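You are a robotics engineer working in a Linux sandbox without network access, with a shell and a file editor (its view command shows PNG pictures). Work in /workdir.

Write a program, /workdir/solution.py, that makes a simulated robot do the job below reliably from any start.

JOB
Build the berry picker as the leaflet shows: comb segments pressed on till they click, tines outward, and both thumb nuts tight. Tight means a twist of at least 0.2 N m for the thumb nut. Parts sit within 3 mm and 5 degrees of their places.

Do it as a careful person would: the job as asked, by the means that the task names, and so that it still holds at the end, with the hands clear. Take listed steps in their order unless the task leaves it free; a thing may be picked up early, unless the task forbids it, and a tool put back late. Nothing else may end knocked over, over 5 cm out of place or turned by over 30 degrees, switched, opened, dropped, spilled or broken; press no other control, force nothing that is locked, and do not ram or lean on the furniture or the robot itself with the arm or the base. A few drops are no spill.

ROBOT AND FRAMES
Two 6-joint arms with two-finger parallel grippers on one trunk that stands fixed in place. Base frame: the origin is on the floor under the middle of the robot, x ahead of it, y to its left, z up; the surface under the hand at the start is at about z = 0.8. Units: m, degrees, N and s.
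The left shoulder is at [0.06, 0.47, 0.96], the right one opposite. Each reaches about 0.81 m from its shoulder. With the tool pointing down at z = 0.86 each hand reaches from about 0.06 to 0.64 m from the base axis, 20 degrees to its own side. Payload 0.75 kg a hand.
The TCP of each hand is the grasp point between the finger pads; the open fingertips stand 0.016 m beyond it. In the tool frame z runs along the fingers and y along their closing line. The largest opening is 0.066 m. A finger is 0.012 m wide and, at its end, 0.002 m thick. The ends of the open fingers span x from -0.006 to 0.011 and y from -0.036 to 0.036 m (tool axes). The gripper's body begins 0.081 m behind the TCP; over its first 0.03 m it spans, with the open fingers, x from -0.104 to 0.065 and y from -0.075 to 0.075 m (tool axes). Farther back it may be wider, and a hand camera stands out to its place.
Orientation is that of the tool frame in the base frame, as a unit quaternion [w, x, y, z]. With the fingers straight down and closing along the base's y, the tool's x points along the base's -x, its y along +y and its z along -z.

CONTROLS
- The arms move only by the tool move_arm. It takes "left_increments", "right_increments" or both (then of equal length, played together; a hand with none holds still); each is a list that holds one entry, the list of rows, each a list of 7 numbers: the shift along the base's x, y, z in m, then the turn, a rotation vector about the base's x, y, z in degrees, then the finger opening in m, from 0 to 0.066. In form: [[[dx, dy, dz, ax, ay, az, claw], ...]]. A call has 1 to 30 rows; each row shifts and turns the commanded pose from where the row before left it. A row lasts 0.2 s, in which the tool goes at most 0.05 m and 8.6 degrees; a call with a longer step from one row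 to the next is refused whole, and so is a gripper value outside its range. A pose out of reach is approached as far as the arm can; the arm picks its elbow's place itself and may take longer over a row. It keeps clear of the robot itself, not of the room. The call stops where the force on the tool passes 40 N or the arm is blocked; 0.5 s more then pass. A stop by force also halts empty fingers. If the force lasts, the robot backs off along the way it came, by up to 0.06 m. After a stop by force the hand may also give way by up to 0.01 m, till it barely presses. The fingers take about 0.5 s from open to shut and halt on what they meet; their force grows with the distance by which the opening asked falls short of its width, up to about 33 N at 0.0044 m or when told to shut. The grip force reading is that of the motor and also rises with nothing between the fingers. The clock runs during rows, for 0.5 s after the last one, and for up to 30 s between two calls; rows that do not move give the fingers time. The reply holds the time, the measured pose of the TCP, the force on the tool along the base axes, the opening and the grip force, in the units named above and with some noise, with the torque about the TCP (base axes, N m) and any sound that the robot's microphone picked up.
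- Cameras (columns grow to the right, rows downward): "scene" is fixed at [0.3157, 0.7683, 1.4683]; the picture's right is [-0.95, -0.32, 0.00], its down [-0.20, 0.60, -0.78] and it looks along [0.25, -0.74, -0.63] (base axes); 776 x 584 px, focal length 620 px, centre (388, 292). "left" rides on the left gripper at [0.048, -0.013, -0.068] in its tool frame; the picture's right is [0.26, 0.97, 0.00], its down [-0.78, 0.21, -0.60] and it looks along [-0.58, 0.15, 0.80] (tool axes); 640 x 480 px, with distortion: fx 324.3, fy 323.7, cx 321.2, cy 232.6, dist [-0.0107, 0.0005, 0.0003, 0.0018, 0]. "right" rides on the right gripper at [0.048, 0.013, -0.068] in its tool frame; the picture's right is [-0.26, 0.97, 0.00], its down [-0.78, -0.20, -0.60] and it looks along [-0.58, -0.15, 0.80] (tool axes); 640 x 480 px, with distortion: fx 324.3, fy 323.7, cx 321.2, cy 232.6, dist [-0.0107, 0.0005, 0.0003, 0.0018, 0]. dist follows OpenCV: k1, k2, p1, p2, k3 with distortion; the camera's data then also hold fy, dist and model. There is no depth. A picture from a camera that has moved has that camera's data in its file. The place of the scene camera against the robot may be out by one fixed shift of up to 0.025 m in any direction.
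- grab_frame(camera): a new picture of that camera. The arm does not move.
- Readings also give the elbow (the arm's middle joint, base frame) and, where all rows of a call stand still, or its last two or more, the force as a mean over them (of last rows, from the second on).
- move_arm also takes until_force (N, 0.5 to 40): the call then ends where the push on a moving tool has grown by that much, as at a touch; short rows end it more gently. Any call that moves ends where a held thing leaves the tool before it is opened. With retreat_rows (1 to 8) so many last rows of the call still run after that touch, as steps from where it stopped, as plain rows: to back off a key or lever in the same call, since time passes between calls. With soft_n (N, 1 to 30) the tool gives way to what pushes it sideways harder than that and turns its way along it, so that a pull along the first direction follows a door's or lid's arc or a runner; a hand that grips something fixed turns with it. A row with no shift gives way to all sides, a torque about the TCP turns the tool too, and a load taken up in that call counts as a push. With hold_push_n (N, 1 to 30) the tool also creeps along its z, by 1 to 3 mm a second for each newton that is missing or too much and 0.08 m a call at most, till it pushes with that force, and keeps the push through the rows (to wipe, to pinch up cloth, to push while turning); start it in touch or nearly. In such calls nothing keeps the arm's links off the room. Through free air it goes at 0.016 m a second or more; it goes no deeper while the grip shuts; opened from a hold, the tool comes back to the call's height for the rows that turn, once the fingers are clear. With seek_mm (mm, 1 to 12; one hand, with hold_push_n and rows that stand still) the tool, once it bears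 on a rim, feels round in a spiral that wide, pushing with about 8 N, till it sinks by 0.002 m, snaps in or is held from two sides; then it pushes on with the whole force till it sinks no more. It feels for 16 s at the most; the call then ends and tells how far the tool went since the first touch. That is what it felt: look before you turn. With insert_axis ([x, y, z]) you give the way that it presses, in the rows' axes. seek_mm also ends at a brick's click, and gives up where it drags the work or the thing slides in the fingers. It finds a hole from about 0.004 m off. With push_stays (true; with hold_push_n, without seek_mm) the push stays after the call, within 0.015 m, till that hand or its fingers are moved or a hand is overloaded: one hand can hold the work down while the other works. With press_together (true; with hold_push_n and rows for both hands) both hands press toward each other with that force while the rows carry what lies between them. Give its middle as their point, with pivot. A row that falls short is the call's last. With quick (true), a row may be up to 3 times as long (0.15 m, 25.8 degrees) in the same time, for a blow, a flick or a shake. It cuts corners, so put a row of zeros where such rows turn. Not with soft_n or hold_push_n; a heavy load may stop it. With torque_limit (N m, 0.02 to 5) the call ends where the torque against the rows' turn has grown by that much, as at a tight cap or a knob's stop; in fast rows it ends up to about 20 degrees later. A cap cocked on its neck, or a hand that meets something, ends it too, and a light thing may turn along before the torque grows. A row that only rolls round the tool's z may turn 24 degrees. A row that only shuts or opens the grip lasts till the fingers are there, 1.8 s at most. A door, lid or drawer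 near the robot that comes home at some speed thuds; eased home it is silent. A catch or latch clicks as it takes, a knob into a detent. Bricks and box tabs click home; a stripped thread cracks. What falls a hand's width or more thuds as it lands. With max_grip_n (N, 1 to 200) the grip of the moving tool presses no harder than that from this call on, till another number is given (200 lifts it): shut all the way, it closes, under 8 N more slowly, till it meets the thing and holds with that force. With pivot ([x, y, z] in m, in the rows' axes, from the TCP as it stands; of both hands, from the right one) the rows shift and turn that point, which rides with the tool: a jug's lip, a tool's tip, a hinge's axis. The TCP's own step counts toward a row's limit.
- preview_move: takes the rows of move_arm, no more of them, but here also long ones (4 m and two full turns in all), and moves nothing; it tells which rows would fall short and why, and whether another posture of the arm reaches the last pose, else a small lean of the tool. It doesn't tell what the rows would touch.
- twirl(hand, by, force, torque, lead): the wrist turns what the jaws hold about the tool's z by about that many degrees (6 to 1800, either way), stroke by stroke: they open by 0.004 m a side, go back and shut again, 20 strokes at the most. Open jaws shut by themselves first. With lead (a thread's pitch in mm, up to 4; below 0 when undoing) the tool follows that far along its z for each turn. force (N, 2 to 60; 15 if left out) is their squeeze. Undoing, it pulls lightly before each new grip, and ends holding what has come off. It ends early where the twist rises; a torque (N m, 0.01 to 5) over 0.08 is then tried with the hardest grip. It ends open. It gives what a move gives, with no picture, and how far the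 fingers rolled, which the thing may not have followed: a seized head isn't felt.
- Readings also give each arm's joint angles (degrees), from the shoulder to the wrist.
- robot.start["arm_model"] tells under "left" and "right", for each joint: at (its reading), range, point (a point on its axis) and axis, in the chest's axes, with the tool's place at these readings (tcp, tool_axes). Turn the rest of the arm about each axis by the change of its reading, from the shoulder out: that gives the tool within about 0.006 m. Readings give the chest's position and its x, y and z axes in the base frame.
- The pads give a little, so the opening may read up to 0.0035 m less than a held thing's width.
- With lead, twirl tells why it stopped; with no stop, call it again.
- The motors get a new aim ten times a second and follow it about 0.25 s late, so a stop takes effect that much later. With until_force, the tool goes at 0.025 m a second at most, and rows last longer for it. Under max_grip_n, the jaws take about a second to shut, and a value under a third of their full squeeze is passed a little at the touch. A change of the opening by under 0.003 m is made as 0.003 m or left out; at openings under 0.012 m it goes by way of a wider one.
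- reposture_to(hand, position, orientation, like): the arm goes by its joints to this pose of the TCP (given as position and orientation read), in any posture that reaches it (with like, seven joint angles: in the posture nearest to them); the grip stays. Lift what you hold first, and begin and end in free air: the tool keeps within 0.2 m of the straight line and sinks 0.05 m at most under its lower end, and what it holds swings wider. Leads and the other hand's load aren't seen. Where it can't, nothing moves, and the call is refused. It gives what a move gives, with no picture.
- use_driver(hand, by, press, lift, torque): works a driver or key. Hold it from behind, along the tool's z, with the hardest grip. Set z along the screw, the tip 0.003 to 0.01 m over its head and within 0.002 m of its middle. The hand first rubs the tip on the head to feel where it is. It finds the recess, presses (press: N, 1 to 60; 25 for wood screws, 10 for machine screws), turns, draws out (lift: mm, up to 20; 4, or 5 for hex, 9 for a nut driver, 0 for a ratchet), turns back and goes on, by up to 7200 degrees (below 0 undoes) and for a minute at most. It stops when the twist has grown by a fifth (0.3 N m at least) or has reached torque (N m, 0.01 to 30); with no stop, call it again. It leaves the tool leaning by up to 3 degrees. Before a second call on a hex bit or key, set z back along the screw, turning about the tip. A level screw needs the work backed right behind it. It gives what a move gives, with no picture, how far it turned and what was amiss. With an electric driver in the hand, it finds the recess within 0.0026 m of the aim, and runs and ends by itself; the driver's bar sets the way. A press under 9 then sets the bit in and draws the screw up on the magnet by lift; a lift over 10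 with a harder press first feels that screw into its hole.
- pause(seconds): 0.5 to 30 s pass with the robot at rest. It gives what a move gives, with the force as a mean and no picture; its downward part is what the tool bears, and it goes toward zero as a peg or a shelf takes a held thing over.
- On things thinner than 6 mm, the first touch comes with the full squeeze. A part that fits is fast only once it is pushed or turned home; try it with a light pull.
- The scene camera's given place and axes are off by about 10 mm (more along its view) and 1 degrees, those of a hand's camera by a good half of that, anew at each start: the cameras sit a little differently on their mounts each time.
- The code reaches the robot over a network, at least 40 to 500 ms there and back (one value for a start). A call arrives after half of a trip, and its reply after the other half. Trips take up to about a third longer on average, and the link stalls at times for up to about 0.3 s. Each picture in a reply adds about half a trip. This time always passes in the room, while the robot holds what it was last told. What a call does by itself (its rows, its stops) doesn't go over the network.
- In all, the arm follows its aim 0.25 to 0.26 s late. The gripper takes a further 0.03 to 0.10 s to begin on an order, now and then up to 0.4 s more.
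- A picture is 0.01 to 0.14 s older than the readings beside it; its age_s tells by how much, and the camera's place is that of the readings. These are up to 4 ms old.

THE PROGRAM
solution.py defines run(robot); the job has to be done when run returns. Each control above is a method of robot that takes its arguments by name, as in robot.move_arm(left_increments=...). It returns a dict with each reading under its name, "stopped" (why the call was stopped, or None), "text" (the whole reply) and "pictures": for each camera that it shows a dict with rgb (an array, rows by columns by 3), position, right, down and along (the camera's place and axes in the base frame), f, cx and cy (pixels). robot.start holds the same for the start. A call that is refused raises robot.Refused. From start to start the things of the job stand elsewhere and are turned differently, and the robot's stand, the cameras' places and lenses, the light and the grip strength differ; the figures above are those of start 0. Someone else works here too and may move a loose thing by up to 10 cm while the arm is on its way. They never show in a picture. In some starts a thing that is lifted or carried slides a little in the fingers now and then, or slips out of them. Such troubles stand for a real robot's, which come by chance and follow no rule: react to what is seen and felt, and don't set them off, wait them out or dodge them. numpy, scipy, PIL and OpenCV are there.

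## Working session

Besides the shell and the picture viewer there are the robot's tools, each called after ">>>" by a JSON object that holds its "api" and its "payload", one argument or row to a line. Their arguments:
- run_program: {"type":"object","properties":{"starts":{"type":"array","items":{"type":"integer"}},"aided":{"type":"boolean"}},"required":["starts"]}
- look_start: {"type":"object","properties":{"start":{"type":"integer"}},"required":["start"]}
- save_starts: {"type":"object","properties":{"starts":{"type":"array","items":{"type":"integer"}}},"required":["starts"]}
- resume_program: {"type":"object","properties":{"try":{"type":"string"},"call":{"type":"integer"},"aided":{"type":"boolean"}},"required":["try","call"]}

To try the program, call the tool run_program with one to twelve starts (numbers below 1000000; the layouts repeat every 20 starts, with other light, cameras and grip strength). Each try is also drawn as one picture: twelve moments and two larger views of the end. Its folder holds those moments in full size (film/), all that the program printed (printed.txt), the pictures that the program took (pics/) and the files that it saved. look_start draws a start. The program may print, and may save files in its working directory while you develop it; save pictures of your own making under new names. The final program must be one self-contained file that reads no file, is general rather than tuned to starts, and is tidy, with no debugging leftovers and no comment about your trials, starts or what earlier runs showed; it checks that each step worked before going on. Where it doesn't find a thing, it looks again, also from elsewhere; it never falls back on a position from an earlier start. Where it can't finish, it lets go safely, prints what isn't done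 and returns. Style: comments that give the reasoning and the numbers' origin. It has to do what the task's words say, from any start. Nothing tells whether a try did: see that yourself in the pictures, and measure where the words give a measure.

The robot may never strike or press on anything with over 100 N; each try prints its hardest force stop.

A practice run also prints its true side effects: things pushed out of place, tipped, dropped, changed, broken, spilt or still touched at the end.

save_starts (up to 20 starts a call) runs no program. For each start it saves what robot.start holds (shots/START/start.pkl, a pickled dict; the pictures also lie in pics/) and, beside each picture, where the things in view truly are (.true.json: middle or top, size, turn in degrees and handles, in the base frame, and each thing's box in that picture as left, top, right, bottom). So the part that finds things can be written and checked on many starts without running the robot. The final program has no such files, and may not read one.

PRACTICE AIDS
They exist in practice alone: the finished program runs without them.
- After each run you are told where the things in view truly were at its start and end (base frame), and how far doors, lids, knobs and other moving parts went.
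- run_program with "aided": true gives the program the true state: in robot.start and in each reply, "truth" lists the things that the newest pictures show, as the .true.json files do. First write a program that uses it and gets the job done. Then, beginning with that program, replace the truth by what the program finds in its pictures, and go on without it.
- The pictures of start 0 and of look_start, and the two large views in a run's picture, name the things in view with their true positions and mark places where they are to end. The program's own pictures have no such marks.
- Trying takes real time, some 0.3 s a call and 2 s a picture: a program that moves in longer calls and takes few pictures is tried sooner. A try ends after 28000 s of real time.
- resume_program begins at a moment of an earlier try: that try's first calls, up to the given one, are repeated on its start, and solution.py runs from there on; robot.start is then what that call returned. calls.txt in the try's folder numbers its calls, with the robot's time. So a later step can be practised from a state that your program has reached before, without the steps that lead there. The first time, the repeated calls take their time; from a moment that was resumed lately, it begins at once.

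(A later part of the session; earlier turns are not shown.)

>>> {"api": "run_program", "payload": {
  "starts": [3006,3012,3013,3014,3015,3016,3017,3018,3019,3020,3021,3026]
}}

```text
start 3006: the program ran to its end; ended at 1525 s after 844 calls; force stops 0; side effects: none; picture: runs/047_start3006/film.png
truly, at the start (base frame, m): clamp bar middle [0.435, -0.215, 0.829], turned -90.0 degrees; picker side middle [0.505, 0.335, 0.852], turned -90.0 degrees; picker side middle [0.505, 0.275, 0.852], turned -90.0 degrees; picker back middle [0.555, -0.195, 0.852], turned -90.0 degrees; berry gate middle [0.505, -0.195, 0.847], turned -90.0 degrees; handle plate middle [0.317, -0.272, 0.84], turned -179.0 degrees; comb segment middle [0.344, 0.407, 0.824], turned -90.0 degrees; comb segment middle [0.344, 0.359, 0.824], turned -90.0 degrees; comb segment middle [0.344, 0.311, 0.824], turned -90.0 degrees; comb segment middle [0.342, 0.264, 0.824], turned -104.0 degrees; comb segment middle [0.358, 0.178, 0.824], turned -138.0 degrees; comb segment middle [0.268, 0.065, 0.824], turned 29.0 degrees; thumb nut middle [0.322, -0.076, 0.823], turned 170.0 degrees; thumb nut middle [0.462, -0.097, 0.823], turned 142.0 degrees; picker floor middle [0.425, 0.055, 0.862], turned -90.0 degrees; picker work board middle [0.445, 0.055, 0.807], turned -90.0 degrees
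truly, at the end (base frame, m): clamp bar middle [0.355, 0.022, 0.839], turned -92.0 degrees; picker side middle [0.408, -0.04, 0.856], turned -92.0 degrees; picker side middle [0.412, 0.083, 0.856], turned -91.0 degrees; berry gate middle [0.38, 0.021, 0.86], turned -92.0 degrees; handle plate middle [0.421, 0.021, 0.912], turned -92.0 degrees; comb segment middle [0.316, -0.021, 0.834], turned -92.0 degrees; comb segment middle [0.317, 0.033, 0.834], turned -92.0 degrees; comb segment middle [0.316, -0.003, 0.834], turned -92.0 degrees; comb segment middle [0.318, 0.051, 0.834], turned -92.0 degrees; comb segment middle [0.317, 0.015, 0.834], turned -92.0 degrees; comb segment middle [0.318, 0.069, 0.834], turned -92.0 degrees; thumb nut middle [0.423, 0.082, 0.903], turned 63.0 degrees; thumb nut middle [0.42, -0.041, 0.903], turned 130.0 degrees; grow bag rim middle [0.429, 0.636, 0.993]; side wall block middle [0.515, 0.306, 0.824], turned 0.0 degrees; back wall block middle [0.529, -0.195, 0.824], turned -90.0 degrees
In its place: comb segment
In its place: comb segment
In its place: comb segment
In its place: comb segment
In its place: comb segment
In its place: comb segment
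In its place: clamp bar
In its place: side
In its place: side
In its place: back
In its place: gate
In its place: handle plate
In its place: thumb nut
The thumb nut is tight, at about 0.33 N m.
In its place: thumb nut
The thumb nut is tight, at about 0.33 N m.
The gate hangs 0.5 mm off the middle.
The berry picker is built.

start 3012: the program ran to its end; ended at 1559 s after 909 calls; force stops 0; side effects: none; picture: runs/047_start3012/film.png
truly, at the start (base frame, m): clamp bar middle [0.477, -0.217, 0.829], turned -77.0 degrees; picker side middle [0.555, 0.235, 0.852], turned -90.0 degrees; picker side middle [0.555, 0.175, 0.852], turned -90.0 degrees; picker back middle [0.605, -0.295, 0.852], turned -90.0 degrees; berry gate middle [0.555, -0.295, 0.847], turned -90.0 degrees; handle plate middle [0.419, -0.421, 0.84], turned -50.0 degrees; comb segment middle [0.542, 0.323, 0.824], turned 115.0 degrees; comb segment middle [0.395, 0.259, 0.824], turned -90.0 degrees; comb segment middle [0.395, 0.211, 0.824], turned -90.0 degrees; comb segment middle [0.343, 0.154, 0.824], turned -60.0 degrees; comb segment middle [0.454, 0.124, 0.824], turned -99.0 degrees; comb segment middle [0.395, 0.067, 0.824], turned -90.0 degrees; thumb nut middle [0.329, -0.139, 0.823], turned -128.0 degrees; thumb nut middle [0.361, -0.013, 0.823], turned 78.0 degrees; picker floor middle [0.475, -0.045, 0.862], turned -90.0 degrees; picker work board middle [0.495, -0.045, 0.807], turned -90.0 degrees
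truly, at the end (base frame, m): clamp bar middle [0.395, -0.036, 0.839], turned -89.0 degrees; picker side middle [0.447, 0.026, 0.856], turned -89.0 degrees; picker side middle [0.45, -0.097, 0.856], turned -89.0 degrees; berry gate middle [0.42, -0.036, 0.86], turned 91.0 degrees; handle plate middle [0.46, -0.035, 0.912], turned 91.0 degrees; comb segment middle [0.356, -0.028, 0.834], turned -89.0 degrees; comb segment middle [0.356, -0.064, 0.834], turned -89.0 degrees; comb segment middle [0.357, -0.082, 0.834], turned -89.0 degrees; comb segment middle [0.355, 0.008, 0.834], turned -89.0 degrees; comb segment middle [0.356, -0.046, 0.834], turned -89.0 degrees; comb segment middle [0.355, -0.01, 0.834], turned -89.0 degrees; thumb nut middle [0.459, 0.026, 0.903], turned -55.0 degrees; thumb nut middle [0.461, -0.097, 0.903], turned -11.0 degrees; grow bag rim middle [0.479, 0.536, 0.993]; open grow bag middle [0.479, 0.536, 0.876], turned -90.0 degrees
Trying again: the thumb nut has slipped out of the fingers
In its place: comb segment
Trying again: the comb segment is not where it was
In its place: comb segment
In its place: comb segment
In its place: comb segment
In its place: comb segment
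In its place: comb segment
In its place: clamp bar
In its place: side
In its place: side
In its place: back
In its place: gate
In its place: handle plate
In its place: thumb nut
The thumb nut is tight, at about 0.37 N m.
In its place: thumb nut
The thumb nut is tight, at about 0.43 N m.
The gate hangs 0.4 mm off the middle.
The berry picker is built.

start 3013: the program ran to its end; ended at 1563 s after 593 calls; force stops 0; side effects: none; picture: runs/047_start3013/film.png
truly, at the start (base frame, m): clamp bar middle [0.419, -0.245, 0.829], turned 93.0 degrees; picker side middle [0.505, 0.335, 0.852], turned -90.0 degrees; picker side middle [0.505, 0.275, 0.852], turned -90.0 degrees; picker back middle [0.555, -0.195, 0.852], turned -90.0 degrees; berry gate middle [0.505, -0.195, 0.847], turned -90.0 degrees; handle plate middle [0.335, -0.225, 0.84], turned -90.0 degrees; comb segment middle [0.303, 0.401, 0.824], turned -3.0 degrees; comb segment middle [0.485, 0.149, 0.824], turned 85.0 degrees; comb segment middle [0.39, 0.316, 0.824], turned -159.0 degrees; comb segment middle [0.287, 0.266, 0.824], turned -104.0 degrees; comb segment middle [0.34, 0.198, 0.824], turned -73.0 degrees; comb segment middle [0.267, 0.109, 0.824], turned 22.0 degrees; thumb nut middle [0.324, 0.136, 0.823], turned 174.0 degrees; thumb nut middle [0.284, -0.081, 0.823], turned -110.0 degrees; picker floor middle [0.425, 0.055, 0.862], turned -90.0 degrees; picker work board middle [0.445, 0.055, 0.807], turned -90.0 degrees
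truly, at the end (base frame, m): clamp bar middle [0.356, 0.015, 0.839], turned 92.0 degrees; picker side middle [0.401, 0.266, 0.821], turned 94.0 degrees; picker side middle [0.407, 0.078, 0.856], turned -88.0 degrees; picker back middle [0.555, -0.195, 0.852], turned -90.0 degrees; berry gate middle [0.505, -0.195, 0.847], turned -90.0 degrees; handle plate middle [0.335, -0.225, 0.84], turned -90.0 degrees; comb segment middle [0.319, -0.032, 0.834], turned -88.0 degrees; comb segment middle [0.318, -0.014, 0.834], turned -88.0 degrees; comb segment middle [0.316, 0.04, 0.834], turned -88.0 degrees; comb segment middle [0.317, 0.022, 0.834], turned -88.0 degrees; comb segment middle [0.317, 0.004, 0.834], turned -88.0 degrees; comb segment middle [0.315, 0.058, 0.834], turned -88.0 degrees; thumb nut middle [0.324, 0.136, 0.823], turned 174.0 degrees; thumb nut middle [0.284, -0.081, 0.823], turned -110.0 degrees; grow bag rim middle [0.429, 0.636, 0.993]; side wall block middle [0.514, 0.306, 0.824], turned 0.0 degrees
In its place: comb segment
In its place: comb segment
In its place: comb segment
In its place: comb segment
In its place: comb segment
In its place: comb segment
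In its place: clamp bar
Trying again: the side has slipped out of the fingers
In its place: side
Trying again: the side is not met by the fingers as it should be
Trying again: the side is not met by the fingers as it should be
Trying again: the side is not met by the fingers as it should be
Trying again: the side is not met by the fingers as it should be
Trying again: the side is not met by the fingers as it should be
Trying again: the side is not met by the fingers as it should be
Trying again: the side is not met by the fingers as it should be
Trying again: the side is not met by the fingers as it should be
Trying again: the side is not met by the fingers as it should be
Giving up: a step has gone wrong 9 times
Not done: 1 x side not built in; 1 x back not built in; 1 x gate not built in; 1 x handle plate not built in; 2 x thumb nut not built in

start 3014: the program ran to its end; ended at 1597 s after 941 calls; force stops 0; side effects: none; picture: runs/047_start3014/film.png
truly, at the start (base frame, m): clamp bar middle [0.472, -0.346, 0.829], turned -85.0 degrees; picker side middle [0.555, 0.135, 0.852], turned -90.0 degrees; picker side middle [0.555, 0.075, 0.852], turned -90.0 degrees; picker back middle [0.605, -0.395, 0.852], turned -90.0 degrees; berry gate middle [0.555, -0.395, 0.847], turned -90.0 degrees; handle plate middle [0.432, -0.523, 0.84], turned 173.0 degrees; comb segment middle [0.454, 0.22, 0.824], turned 125.0 degrees; comb segment middle [0.315, 0.118, 0.824], turned 1.0 degrees; comb segment middle [0.395, 0.111, 0.824], turned -90.0 degrees; comb segment middle [0.445, -0.052, 0.824], turned 91.0 degrees; comb segment middle [0.395, 0.015, 0.824], turned -90.0 degrees; comb segment middle [0.348, -0.171, 0.824], turned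 -8.0 degrees; thumb nut middle [0.3, -0.254, 0.823], turned -23.0 degrees; thumb nut middle [0.32, -0.385, 0.823], turned -74.0 degrees; side wall block middle [0.565, 0.105, 0.824], turned 0.0 degrees; picker floor middle [0.475, -0.145, 0.862], turned -90.0 degrees
truly, at the end (base frame, m): clamp bar middle [0.367, -0.089, 0.839], turned -91.0 degrees; picker side middle [0.422, -0.027, 0.856], turned -91.0 degrees; picker side middle [0.421, -0.151, 0.856], turned -91.0 degrees; berry gate middle [0.391, -0.09, 0.86], turned -90.0 degrees; handle plate middle [0.433, -0.089, 0.912], turned -90.0 degrees; comb segment middle [0.328, -0.097, 0.834], turned -91.0 degrees; comb segment middle [0.328, -0.115, 0.834], turned -91.0 degrees; comb segment middle [0.328, -0.133, 0.834], turned -91.0 degrees; comb segment middle [0.329, -0.043, 0.834], turned -91.0 degrees; comb segment middle [0.329, -0.079, 0.834], turned -91.0 degrees; comb segment middle [0.329, -0.061, 0.834], turned -91.0 degrees; thumb nut middle [0.433, -0.028, 0.903], turned -72.0 degrees; thumb nut middle [0.432, -0.151, 0.903], turned -17.0 degrees; grow bag rim middle [0.479, 0.436, 0.993]; open grow bag middle [0.479, 0.436, 0.876], turned -90.0 degrees; picker floor middle [0.421, -0.089, 0.862], turned -91.0 degrees
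In its place: comb segment
In its place: comb segment
In its place: comb segment
Trying again: the comb segment is not where it was
In its place: comb segment
In its place: comb segment
In its place: comb segment
In its place: clamp bar
In its place: side
In its place: side
In its place: back
In its place: gate
In its place: handle plate
In its place: thumb nut
The thumb nut is tight, at about 0.34 N m.
In its place: thumb nut
The thumb nut is tight, at about 0.33 N m.
The gate hangs 0.5 mm off the middle.
The berry picker is built.

start 3015: the program ran to its end; ended at 4158 s after 1612 calls; force stops 0; side effects: none; picture: runs/047_start3015/film.png
truly, at the start (base frame, m): clamp bar middle [0.515, -0.061, 0.829], turned 10.0 degrees; picker side middle [0.555, 0.335, 0.852], turned -90.0 degrees; picker side middle [0.555, 0.275, 0.852], turned -90.0 degrees; picker back middle [0.605, -0.195, 0.852], turned -90.0 degrees; berry gate middle [0.555, -0.195, 0.847], turned -90.0 degrees; handle plate middle [0.385, -0.225, 0.84], turned -90.0 degrees; comb segment middle [0.412, 0.358, 0.824], turned 81.0 degrees; comb segment middle [0.298, 0.081, 0.824], turned -4.0 degrees; comb segment middle [0.549, 0.398, 0.824], turned 84.0 degrees; comb segment middle [0.394, 0.263, 0.824], turned -90.0 degrees; comb segment middle [0.326, 0.194, 0.824], turned -52.0 degrees; comb segment middle [0.522, 0.194, 0.824], turned 135.0 degrees; thumb nut middle [0.392, -0.119, 0.823], turned 35.0 degrees; thumb nut middle [0.378, -0.043, 0.823], turned 155.0 degrees; picker floor middle [0.475, 0.055, 0.862], turned -90.0 degrees; picker work board middle [0.495, 0.055, 0.807], turned -90.0 degrees
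truly, at the end (base frame, m): clamp bar middle [0.375, 0.013, 0.839], turned 93.0 degrees; picker side middle [0.426, 0.078, 0.856], turned -86.0 degrees; picker side middle [0.433, -0.045, 0.856], turned -86.0 degrees; picker back middle [0.488, 0.02, 0.856], turned 93.0 degrees; handle plate middle [0.441, 0.017, 0.912], turned 94.0 degrees; comb segment middle [0.338, 0.002, 0.834], turned -87.0 degrees; comb segment middle [0.334, 0.056, 0.834], turned -87.0 degrees; comb segment middle [0.34, -0.034, 0.834], turned -87.0 degrees; comb segment middle [0.335, 0.038, 0.834], turned -87.0 degrees; comb segment middle [0.339, -0.016, 0.834], turned -87.0 degrees; comb segment middle [0.336, 0.02, 0.834], turned -87.0 degrees; thumb nut middle [0.437, 0.079, 0.903], turned -40.0 degrees; thumb nut middle [0.643, -0.006, 0.823], turned 57.0 degrees; grow bag rim middle [0.479, 0.636, 0.993]
Trying again: the thumb nut has slipped out of the fingers
Trying again: the thumb nut has slipped out of the fingers
In its place: comb segment
Trying again: the comb segment is not where it was
In its place: comb segment
In its place: comb segment
In its place: comb segment
In its place: comb segment
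In its place: comb segment
In its place: clamp bar
In its place: side
In its place: side
In its place: back
In its place: gate
In its place: handle plate
In its place: thumb nut
The thumb nut is tight, at about 0.33 N m.
Trying again: the nut gets no nearer to its place
Trying again: the thumb nut has slipped out of the fingers
Trying again: the nut gets no nearer to its place
Trying again: the nut gets no nearer to its place
Trying again: the nut gets no nearer to its place
Trying again: the nut gets no nearer to its place
Trying again: the nut gets no nearer to its place
Trying again: no finger gets at the thumb nut
Trying again: the nut gets no nearer to its place
Giving up: a step has gone wrong 9 times
Not done: 1 x thumb nut not built in; a gate may hang off the middle

start 3016: the program ran to its end; ended at 1534 s after 850 calls; force stops 0; side effects: none; picture: runs/047_start3016/film.png
truly, at the start (base frame, m): clamp bar middle [0.358, -0.241, 0.829], turned -65.0 degrees; picker side middle [0.505, 0.235, 0.852], turned -90.0 degrees; picker side middle [0.505, 0.175, 0.852], turned -90.0 degrees; picker back middle [0.555, -0.295, 0.852], turned -90.0 degrees; berry gate middle [0.505, -0.295, 0.847], turned -90.0 degrees; handle plate middle [0.335, -0.42, 0.84], turned -76.0 degrees; comb segment middle [0.429, 0.321, 0.824], turned 78.0 degrees; comb segment middle [0.345, 0.259, 0.824], turned -90.0 degrees; comb segment middle [0.274, 0.159, 0.824], turned -167.0 degrees; comb segment middle [0.28, -0.067, 0.824], turned 28.0 degrees; comb segment middle [0.449, 0.091, 0.824], turned 33.0 degrees; comb segment middle [0.366, 0.115, 0.824], turned -1.0 degrees; thumb nut middle [0.268, 0.017, 0.823], turned 79.0 degrees;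 thumb nut middle [0.262, -0.173, 0.823], turned -46.0 degrees; picker floor middle [0.425, -0.045, 0.862], turned -90.0 degrees; picker work board middle [0.445, -0.045, 0.807], turned -90.0 degrees
truly, at the end (base frame, m): clamp bar middle [0.372, -0.044, 0.839], turned -89.0 degrees; picker side middle [0.426, -0.105, 0.856], turned -90.0 degrees; picker side middle [0.426, 0.018, 0.856], turned -89.0 degrees; berry gate middle [0.396, -0.044, 0.86], turned 90.0 degrees; handle plate middle [0.437, -0.044, 0.912], turned 90.0 degrees; comb segment middle [0.334, -0.089, 0.834], turned -89.0 degrees; comb segment middle [0.334, -0.071, 0.834], turned -89.0 degrees; comb segment middle [0.334, -0.053, 0.834], turned -89.0 degrees; comb segment middle [0.333, 0.001, 0.834], turned -89.0 degrees; comb segment middle [0.333, -0.035, 0.834], turned -89.0 degrees; comb segment middle [0.333, -0.017, 0.834], turned -89.0 degrees; thumb nut middle [0.438, -0.105, 0.903], turned 16.0 degrees; thumb nut middle [0.437, 0.018, 0.903], turned -14.0 degrees; grow bag rim middle [0.429, 0.536, 0.993]; open grow bag middle [0.429, 0.536, 0.876], turned -90.0 degrees; side wall block middle [0.515, 0.207, 0.824], turned 0.0 degrees
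In its place: comb segment
In its place: comb segment
Trying again: the comb segment is not where it was
In its place: comb segment
In its place: comb segment
In its place: comb segment
In its place: comb segment
In its place: clamp bar
In its place: side
In its place: side
In its place: back
In its place: gate
In its place: handle plate
In its place: thumb nut
The thumb nut is tight, at about 0.34 N m.
In its place: thumb nut
The thumb nut is tight, at about 0.33 N m.
The gate hangs 0.0 mm off the middle.
The berry picker is built.

start 3017: the program ran to its end; ended at 1586 s after 857 calls; force stops 0; side effects: none; picture: runs/047_start3017/film.png
truly, at the start (base frame, m): clamp bar middle [0.485, -0.217, 0.829], turned -74.0 degrees; picker side middle [0.555, 0.285, 0.852], turned -90.0 degrees; picker side middle [0.555, 0.225, 0.852], turned -90.0 degrees; picker back middle [0.605, -0.245, 0.852], turned -90.0 degrees; berry gate middle [0.555, -0.245, 0.847], turned -90.0 degrees; handle plate middle [0.364, -0.332, 0.84], turned -174.0 degrees; comb segment middle [0.367, 0.373, 0.824], turned 67.0 degrees; comb segment middle [0.394, 0.309, 0.824], turned -90.0 degrees; comb segment middle [0.386, 0.244, 0.824], turned 137.0 degrees; comb segment middle [0.545, 0.377, 0.824], turned 80.0 degrees; comb segment middle [0.394, 0.165, 0.824], turned -90.0 degrees; comb segment middle [0.387, 0.124, 0.824], turned -76.0 degrees; thumb nut middle [0.378, -0.116, 0.823], turned -163.0 degrees; thumb nut middle [0.424, -0.205, 0.823], turned -111.0 degrees; picker floor middle [0.475, 0.005, 0.862], turned -90.0 degrees; side wall block middle [0.565, 0.255, 0.824], turned 0.0 degrees
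truly, at the end (base frame, m): clamp bar middle [0.382, 0.0, 0.839], turned 90.0 degrees; picker side middle [0.437, 0.061, 0.856], turned -91.0 degrees; picker side middle [0.437, -0.062, 0.856], turned -91.0 degrees; berry gate middle [0.407, -0.002, 0.86], turned -90.0 degrees; handle plate middle [0.448, -0.001, 0.912], turned 90.0 degrees; comb segment middle [0.343, -0.028, 0.834], turned -90.0 degrees; comb segment middle [0.343, -0.01, 0.834], turned -90.0 degrees; comb segment middle [0.343, 0.044, 0.834], turned -90.0 degrees; comb segment middle [0.343, -0.046, 0.834], turned -90.0 degrees; comb segment middle [0.343, 0.008, 0.834], turned -90.0 degrees; comb segment middle [0.343, 0.026, 0.834], turned -90.0 degrees; thumb nut middle [0.448, -0.062, 0.903], turned -49.0 degrees; thumb nut middle [0.448, 0.061, 0.903], turned -144.0 degrees; grow bag rim middle [0.479, 0.586, 0.993]; open grow bag middle [0.479, 0.586, 0.876], turned -90.0 degrees
In its place: comb segment
In its place: comb segment
In its place: comb segment
In its place: comb segment
In its place: comb segment
In its place: comb segment
In its place: clamp bar
In its place: side
In its place: side
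In its place: back
In its place: gate
In its place: handle plate
In its place: thumb nut
The thumb nut is tight, at about 0.35 N m.
In its place: thumb nut
The thumb nut is tight, at about 0.39 N m.
The gate hangs 1.1 mm off the middle.
The berry picker is built.

start 3018: the program ran to its end; ended at 1487 s after 815 calls; force stops 0; side effects: none; picture: runs/047_start3018/film.png
truly, at the start (base frame, m): clamp bar middle [0.435, -0.315, 0.829], turned -90.0 degrees; picker side middle [0.505, 0.235, 0.852], turned -90.0 degrees; picker side middle [0.505, 0.175, 0.852], turned -90.0 degrees; picker back middle [0.555, -0.295, 0.852], turned -90.0 degrees; berry gate middle [0.505, -0.295, 0.847], turned -90.0 degrees; handle plate middle [0.324, -0.415, 0.84], turned 130.0 degrees; comb segment middle [0.345, 0.307, 0.824], turned -90.0 degrees; comb segment middle [0.345, 0.259, 0.824], turned -90.0 degrees; comb segment middle [0.345, 0.211, 0.824], turned -90.0 degrees; comb segment middle [0.345, 0.163, 0.824], turned -90.0 degrees; comb segment middle [0.366, 0.076, 0.824], turned 54.0 degrees; comb segment middle [0.291, -0.021, 0.824], turned 178.0 degrees; thumb nut middle [0.325, -0.257, 0.823], turned 85.0 degrees; thumb nut middle [0.476, -0.15, 0.823], turned 129.0 degrees; picker floor middle [0.425, -0.045, 0.862], turned -90.0 degrees; picker work board middle [0.445, -0.045, 0.807], turned -90.0 degrees
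truly, at the end (base frame, m): clamp bar middle [0.373, -0.041, 0.839], turned -92.0 degrees; picker side middle [0.43, 0.018, 0.856], turned -93.0 degrees; picker side middle [0.424, -0.105, 0.856], turned -93.0 degrees; berry gate middle [0.397, -0.042, 0.86], turned 87.0 degrees; handle plate middle [0.438, -0.044, 0.912], turned -93.0 degrees; comb segment middle [0.332, -0.085, 0.834], turned -92.0 degrees; comb segment middle [0.333, -0.067, 0.834], turned -92.0 degrees; comb segment middle [0.335, -0.013, 0.834], turned -92.0 degrees; comb segment middle [0.335, -0.031, 0.834], turned -92.0 degrees; comb segment middle [0.334, -0.049, 0.834], turned -92.0 degrees; comb segment middle [0.336, 0.005, 0.834], turned -92.0 degrees; thumb nut middle [0.441, 0.017, 0.903], turned 152.0 degrees; thumb nut middle [0.436, -0.106, 0.903], turned 103.0 degrees; grow bag rim middle [0.429, 0.536, 0.993]; open grow bag middle [0.429, 0.536, 0.876], turned -90.0 degrees; back wall block middle [0.529, -0.295, 0.824], turned -90.0 degrees
In its place: comb segment
In its place: comb segment
In its place: comb segment
In its place: comb segment
In its place: comb segment
In its place: comb segment
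In its place: clamp bar
In its place: side
In its place: side
In its place: back
In its place: gate
In its place: handle plate
In its place: thumb nut
The thumb nut is tight, at about 0.36 N m.
In its place: thumb nut
The thumb nut is tight, at about 0.39 N m.
The gate hangs 0.5 mm off the middle.
The berry picker is built.

start 3019: the program ran to its end; ended at 1765 s after 855 calls; force stops 0; side effects: none; picture: runs/047_start3019/film.png
truly, at the start (base frame, m): clamp bar middle [0.401, -0.152, 0.829], turned 5.0 degrees; picker side middle [0.505, 0.235, 0.852], turned -90.0 degrees; picker side middle [0.505, 0.175, 0.852], turned -90.0 degrees; picker back middle [0.555, -0.295, 0.852], turned -90.0 degrees; berry gate middle [0.505, -0.295, 0.847], turned -90.0 degrees; handle plate middle [0.359, -0.363, 0.84], turned 3.0 degrees; comb segment middle [0.345, 0.307, 0.824], turned -90.0 degrees; comb segment middle [0.345, 0.259, 0.824], turned -90.0 degrees; comb segment middle [0.253, 0.099, 0.824], turned -17.0 degrees; comb segment middle [0.286, -0.068, 0.824], turned -173.0 degrees; comb segment middle [0.342, 0.155, 0.824], turned -43.0 degrees; comb segment middle [0.281, 0.007, 0.824], turned 90.0 degrees; thumb nut middle [0.473, 0.064, 0.823], turned -9.0 degrees; thumb nut middle [0.456, -0.21, 0.823], turned 171.0 degrees; picker floor middle [0.425, -0.045, 0.862], turned -90.0 degrees; back wall block middle [0.53, -0.295, 0.824], turned -90.0 degrees
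truly, at the end (base frame, m): clamp bar middle [0.372, -0.043, 0.839], turned -86.0 degrees; picker side middle [0.422, 0.022, 0.856], turned -86.0 degrees; picker side middle [0.43, -0.101, 0.856], turned -86.0 degrees; berry gate middle [0.396, -0.043, 0.86], turned 93.0 degrees; handle plate middle [0.438, -0.039, 0.912], turned -86.0 degrees; comb segment middle [0.337, -0.091, 0.834], turned -86.0 degrees; comb segment middle [0.336, -0.073, 0.834], turned -86.0 degrees; comb segment middle [0.333, -0.037, 0.834], turned -86.0 degrees; comb segment middle [0.332, -0.019, 0.834], turned -86.0 degrees; comb segment middle [0.334, -0.055, 0.834], turned -86.0 degrees; comb segment middle [0.331, -0.001, 0.834], turned -86.0 degrees; thumb nut middle [0.434, 0.022, 0.903], turned -13.0 degrees; thumb nut middle [0.442, -0.101, 0.903], turned -116.0 degrees; grow bag rim middle [0.429, 0.536, 0.993]; open grow bag middle [0.429, 0.536, 0.876], turned -90.0 degrees; back wall block middle [0.529, -0.295, 0.824], turned -90.0 degrees
In its place: comb segment
In its place: comb segment
In its place: comb segment
In its place: comb segment
In its place: comb segment
In its place: comb segment
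In its place: clamp bar
In its place: side
In its place: side
In its place: back
In its place: gate
In its place: handle plate
In its place: thumb nut
The thumb nut is tight, at about 0.34 N m.
In its place: thumb nut
The thumb nut is tight, at about 0.40 N m.
The gate hangs 1.4 mm off the middle.
The berry picker is built.

start 3020: the program ran to its end; ended at 1556 s after 897 calls; force stops 0; side effects: none; picture: runs/047_start3020/film.png
truly, at the start (base frame, m): clamp bar middle [0.485, -0.265, 0.829], turned -90.0 degrees; picker side middle [0.555, 0.285, 0.852], turned -90.0 degrees; picker side middle [0.555, 0.225, 0.852], turned -90.0 degrees; picker back middle [0.605, -0.245, 0.852], turned -90.0 degrees; berry gate middle [0.555, -0.245, 0.847], turned -90.0 degrees; handle plate middle [0.376, -0.284, 0.84], turned -143.0 degrees; comb segment middle [0.497, 0.362, 0.824], turned 112.0 degrees; comb segment middle [0.368, 0.363, 0.824], turned 119.0 degrees; comb segment middle [0.375, -0.053, 0.824], turned -13.0 degrees; comb segment middle [0.403, 0.235, 0.824], turned 78.0 degrees; comb segment middle [0.464, 0.13, 0.824], turned -113.0 degrees; comb segment middle [0.347, 0.122, 0.824], turned 78.0 degrees; thumb nut middle [0.295, -0.163, 0.823], turned -102.0 degrees; thumb nut middle [0.521, -0.095, 0.823], turned -1.0 degrees; picker floor middle [0.475, 0.005, 0.862], turned -90.0 degrees; picker work board middle [0.495, 0.005, 0.807], turned -90.0 degrees
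truly, at the end (base frame, m): clamp bar middle [0.399, 0.003, 0.839], turned -94.0 degrees; picker side middle [0.458, 0.059, 0.856], turned -94.0 degrees; picker side middle [0.449, -0.063, 0.856], turned -94.0 degrees; berry gate middle [0.424, 0.0, 0.86], turned -94.0 degrees; handle plate middle [0.464, -0.003, 0.912], turned 85.0 degrees; comb segment middle [0.357, -0.04, 0.834], turned -94.0 degrees; comb segment middle [0.36, -0.004, 0.834], turned -94.0 degrees; comb segment middle [0.364, 0.05, 0.834], turned -94.0 degrees; comb segment middle [0.363, 0.032, 0.834], turned -94.0 degrees; comb segment middle [0.359, -0.022, 0.834], turned -94.0 degrees; comb segment middle [0.361, 0.014, 0.834], turned -94.0 degrees; thumb nut middle [0.469, 0.059, 0.903], turned -124.0 degrees; thumb nut middle [0.46, -0.064, 0.903], turned -42.0 degrees; grow bag rim middle [0.479, 0.586, 0.993]; open grow bag middle [0.479, 0.586, 0.876], turned -90.0 degrees
In its place: comb segment
In its place: comb segment
In its place: comb segment
In its place: comb segment
In its place: comb segment
In its place: comb segment
In its place: clamp bar
In its place: side
In its place: side
In its place: back
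In its place: gate
In its place: handle plate
In its place: thumb nut
The thumb nut is tight, at about 0.40 N m.
In its place: thumb nut
The thumb nut is tight, at about 0.40 N m.
The gate hangs 0.3 mm off the middle.
The berry picker is built.

start 3021: the program ran to its end; ended at 1492 s after 911 calls; force stops 0; side effects: none; picture: runs/047_start3021/film.png
truly, at the start (base frame, m): clamp bar middle [0.485, -0.365, 0.829], turned -90.0 degrees; picker side middle [0.555, 0.185, 0.852], turned -90.0 degrees; picker side middle [0.555, 0.125, 0.852], turned -90.0 degrees; picker back middle [0.605, -0.345, 0.852], turned -90.0 degrees; berry gate middle [0.555, -0.345, 0.847], turned -90.0 degrees; handle plate middle [0.385, -0.375, 0.84], turned -90.0 degrees; comb segment middle [0.394, 0.257, 0.824], turned -90.0 degrees; comb segment middle [0.394, 0.209, 0.824], turned -90.0 degrees; comb segment middle [0.344, -0.07, 0.824], turned -107.0 degrees; comb segment middle [0.488, 0.05, 0.824], turned 174.0 degrees; comb segment middle [0.397, 0.117, 0.824], turned 6.0 degrees; comb segment middle [0.394, 0.017, 0.824], turned -90.0 degrees; thumb nut middle [0.325, -0.188, 0.823], turned -140.0 degrees; thumb nut middle [0.356, -0.134, 0.823], turned 16.0 degrees; back wall block middle [0.58, -0.345, 0.824], turned -90.0 degrees; picker floor middle [0.475, -0.095, 0.862], turned -90.0 degrees
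truly, at the end (base frame, m): clamp bar middle [0.39, -0.073, 0.839], turned -85.0 degrees; picker side middle [0.45, -0.13, 0.856], turned -83.0 degrees; picker side middle [0.438, -0.008, 0.856], turned -83.0 degrees; berry gate middle [0.414, -0.072, 0.86], turned 96.0 degrees; handle plate middle [0.455, -0.068, 0.912], turned 96.0 degrees; comb segment middle [0.356, -0.122, 0.834], turned -84.0 degrees; comb segment middle [0.354, -0.104, 0.834], turned -84.0 degrees; comb segment middle [0.347, -0.032, 0.834], turned -84.0 degrees; comb segment middle [0.349, -0.05, 0.834], turned -84.0 degrees; comb segment middle [0.351, -0.068, 0.834], turned -84.0 degrees; comb segment middle [0.353, -0.086, 0.834], turned -84.0 degrees; thumb nut middle [0.449, -0.006, 0.903], turned -126.0 degrees; thumb nut middle [0.461, -0.128, 0.903], turned 96.0 degrees; grow bag rim middle [0.479, 0.486, 0.993]; open grow bag middle [0.479, 0.486, 0.876], turned -90.0 degrees
Trying again: the thumb nut is not where it was
In its place: comb segment
In its place: comb segment
In its place: comb segment
In its place: comb segment
In its place: comb segment
In its place: comb segment
In its place: clamp bar
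In its place: side
In its place: side
In its place: back
In its place: gate
In its place: handle plate
In its place: thumb nut
Trying again: the floor has turned with the nut
The thumb nut is tight, at about 0.34 N m.
In its place: thumb nut
The thumb nut is tight, at about 0.29 N m.
The gate hangs 0.5 mm off the middle.
The berry picker is built.

start 3026: the program ran to its end; ended at 1523 s after 937 calls; force stops 0; side effects: none; picture: runs/047_start3026/film.png
truly, at the start (base frame, m): clamp bar middle [0.435, -0.215, 0.829], turned -90.0 degrees; picker side middle [0.505, 0.335, 0.852], turned -90.0 degrees; picker side middle [0.505, 0.275, 0.852], turned -90.0 degrees; picker back middle [0.555, -0.195, 0.852], turned -90.0 degrees; berry gate middle [0.505, -0.195, 0.847], turned -90.0 degrees; handle plate middle [0.317, -0.272, 0.84], turned -179.0 degrees; comb segment middle [0.345, 0.407, 0.824], turned -90.0 degrees; comb segment middle [0.345, 0.359, 0.824], turned -90.0 degrees; comb segment middle [0.345, 0.311, 0.824], turned -90.0 degrees; comb segment middle [0.342, 0.264, 0.824], turned -104.0 degrees; comb segment middle [0.359, 0.178, 0.824], turned -139.0 degrees; comb segment middle [0.268, 0.065, 0.824], turned 29.0 degrees; thumb nut middle [0.322, -0.076, 0.823], turned 169.0 degrees; thumb nut middle [0.462, -0.097, 0.823], turned 142.0 degrees; picker floor middle [0.425, 0.055, 0.862], turned -90.0 degrees; picker work board middle [0.445, 0.055, 0.807], turned -90.0 degrees
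truly, at the end (base frame, m): clamp bar middle [0.357, 0.025, 0.839], turned -95.0 degrees; picker side middle [0.406, -0.041, 0.856], turned -95.0 degrees; picker side middle [0.417, 0.081, 0.856], turned -95.0 degrees; berry gate middle [0.382, 0.023, 0.86], turned -95.0 degrees; handle plate middle [0.422, 0.019, 0.912], turned -95.0 degrees; comb segment middle [0.315, -0.016, 0.834], turned -95.0 degrees; comb segment middle [0.318, 0.019, 0.834], turned -95.0 degrees; comb segment middle [0.321, 0.055, 0.834], turned -95.0 degrees; comb segment middle [0.32, 0.037, 0.834], turned -95.0 degrees; comb segment middle [0.317, 0.002, 0.834], turned -95.0 degrees; comb segment middle [0.323, 0.073, 0.834], turned -95.0 degrees; thumb nut middle [0.428, 0.08, 0.903], turned 64.0 degrees; thumb nut middle [0.417, -0.042, 0.903], turned 174.0 degrees; grow bag rim middle [0.429, 0.636, 0.993]; side wall block middle [0.515, 0.305, 0.824], turned 0.0 degrees; back wall block middle [0.528, -0.195, 0.824], turned -90.0 degrees
In its place: comb segment
In its place: comb segment
In its place: comb segment
In its place: comb segment
In its place: comb segment
In its place: comb segment
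In its place: clamp bar
In its place: side
In its place: side
In its place: back
Trying again: the gate does not go on
In its place: gate
In its place: handle plate
In its place: thumb nut
The thumb nut is tight, at about 0.36 N m.
In its place: thumb nut
The thumb nut is tight, at about 0.36 N m.
The gate hangs 0.1 mm off the middle.
The berry picker is built.
```

```bash
cd /workdir; ls runs | grep -E "^04[67]"; cp -r runs/047_start3013 runs/047_start3015 keep/; ls keep/047_start3013/pics | wc -l; cut -c1-150 keep/047_start3013/calls.txt | sed -n 300,440p
```

```text
047_start3006
047_start3012
047_start3013
047_start3014
047_start3015
047_start3016
047_start3017
047_start3018
047_start3019
047_start3020
047_start3021
047_start3026
392
300 628.7 s move_arm
301 629.1 s grab_frame
302 631.5 s move_arm
303 633.0 s move_arm
304 635.3 s move_arm
305 635.8 s grab_frame
306 641.8 s move_arm
307 642.3 s grab_frame
308 644.6 s move_arm
309 645.0 s grab_frame
310 646.5 s reposture_to
311 647.6 s reposture_to
312 648.8 s reposture_to
313 650.3 s move_arm
314 652.9 s move_arm
315 653.3 s grab_frame
316 659.3 s move_arm
317 659.7 s grab_frame
318 661.9 s move_arm
319 663.0 s reposture_to
320 665.9 s move_arm
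321 667.4 s move_arm
322 668.9 s move_arm
323 671.3 s move_arm
324 674.5 s move_arm
325 674.9 s grab_frame
326 677.3 s move_arm
327 677.8 s grab_frame
328 679.1 s reposture_to
329 680.3 s reposture_to
330 681.5 s reposture_to
331 683.0 s move_arm
332 685.6 s move_arm
333 686.0 s grab_frame
334 688.9 s move_arm
335 689.4 s grab_frame
336 691.7 s move_arm
337 692.9 s reposture_to
338 695.8 s move_arm
339 697.4 s move_arm
340 698.9 s move_arm
341 701.2 s move_arm
342 706.4 s move_arm
343 706.8 s grab_frame
344 709.1 s move_arm
345 709.6 s grab_frame
346 710.9 s reposture_to
347 712.1 s reposture_to
348 713.4 s reposture_to
349 716.1 s move_arm
350 722.6 s move_arm
351 723.0 s grab_frame
352 725.3 s move_arm
353 725.8 s grab_frame
354 728.4 s move_arm
355 728.8 s grab_frame
356 742.9 s move_arm
357 743.3 s grab_frame
358 748.7 s move_arm
359 749.1 s grab_frame
360 767.5 s move_arm
361 768.8 s move_arm
362 769.2 s grab_frame
363 771.6 s move_arm
364 772.0 s grab_frame
365 773.4 s reposture_to
366 774.6 s reposture_to
367 775.8 s reposture_to
368 778.6 s move_arm
369 782.2 s move_arm
370 782.7 s grab_frame
371 784.9 s move_arm
372 785.3 s grab_frame
373 788.0 s move_arm
374 788.4 s grab_frame
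375 804.3 s move_arm
376 804.7 s grab_frame
377 809.6 s move_arm
378 810.0 s grab_frame
379 829.4 s move_arm
380 829.8 s grab_frame
381 832.2 s move_arm
382 832.6 s grab_frame
383 834.0 s reposture_to
384 835.2 s reposture_to
385 836.4 s reposture_to
386 839.1 s move_arm
387 844.1 s move_arm
388 844.5 s grab_frame
389 847.7 s move_arm
390 848.1 s grab_frame
391 850.5 s move_arm
392 850.9 s grab_frame
393 866.1 s move_arm
394 866.5 s grab_frame
395 871.9 s move_arm
396 872.4 s grab_frame
397 887.9 s move_arm
398 888.3 s grab_frame
399 890.9 s move_arm
400 891.3 s grab_frame
401 894.9 s move_arm
402 895.3 s grab_frame
403 898.4 s move_arm
404 898.9 s grab_frame
405 906.0 s move_arm
406 907.8 s move_arm
407 912.1 s move_arm
408 912.6 s grab_frame
409 915.9 s move_arm
410 916.4 s grab_frame
411 919.4 s move_arm
412 919.8 s grab_frame
413 922.4 s move_arm
414 922.9 s grab_frame
415 956.4 s move_arm
416 956.8 s grab_frame
417 964.0 s move_arm
418 965.1 s move_arm
419 965.6 s grab_frame
420 968.9 s move_arm
421 973.1 s move_arm
422 973.6 s grab_frame
423 978.2 s move_arm
424 978.6 s grab_frame
425 982.0 s move_arm
426 986.4 s move_arm
427 986.8 s grab_frame
428 991.8 s move_arm
429 992.2 s grab_frame
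430 995.1 s move_arm
431 999.5 s move_arm
432 999.9 s grab_frame
433 1004.9 s move_arm
434 1005.3 s grab_frame
435 1008.4 s move_arm
436 1012.6 s move_arm
437 1013.0 s grab_frame
438 1017.5 s move_arm
439 1017.9 s grab_frame
440 1022.3 s move_arm
```

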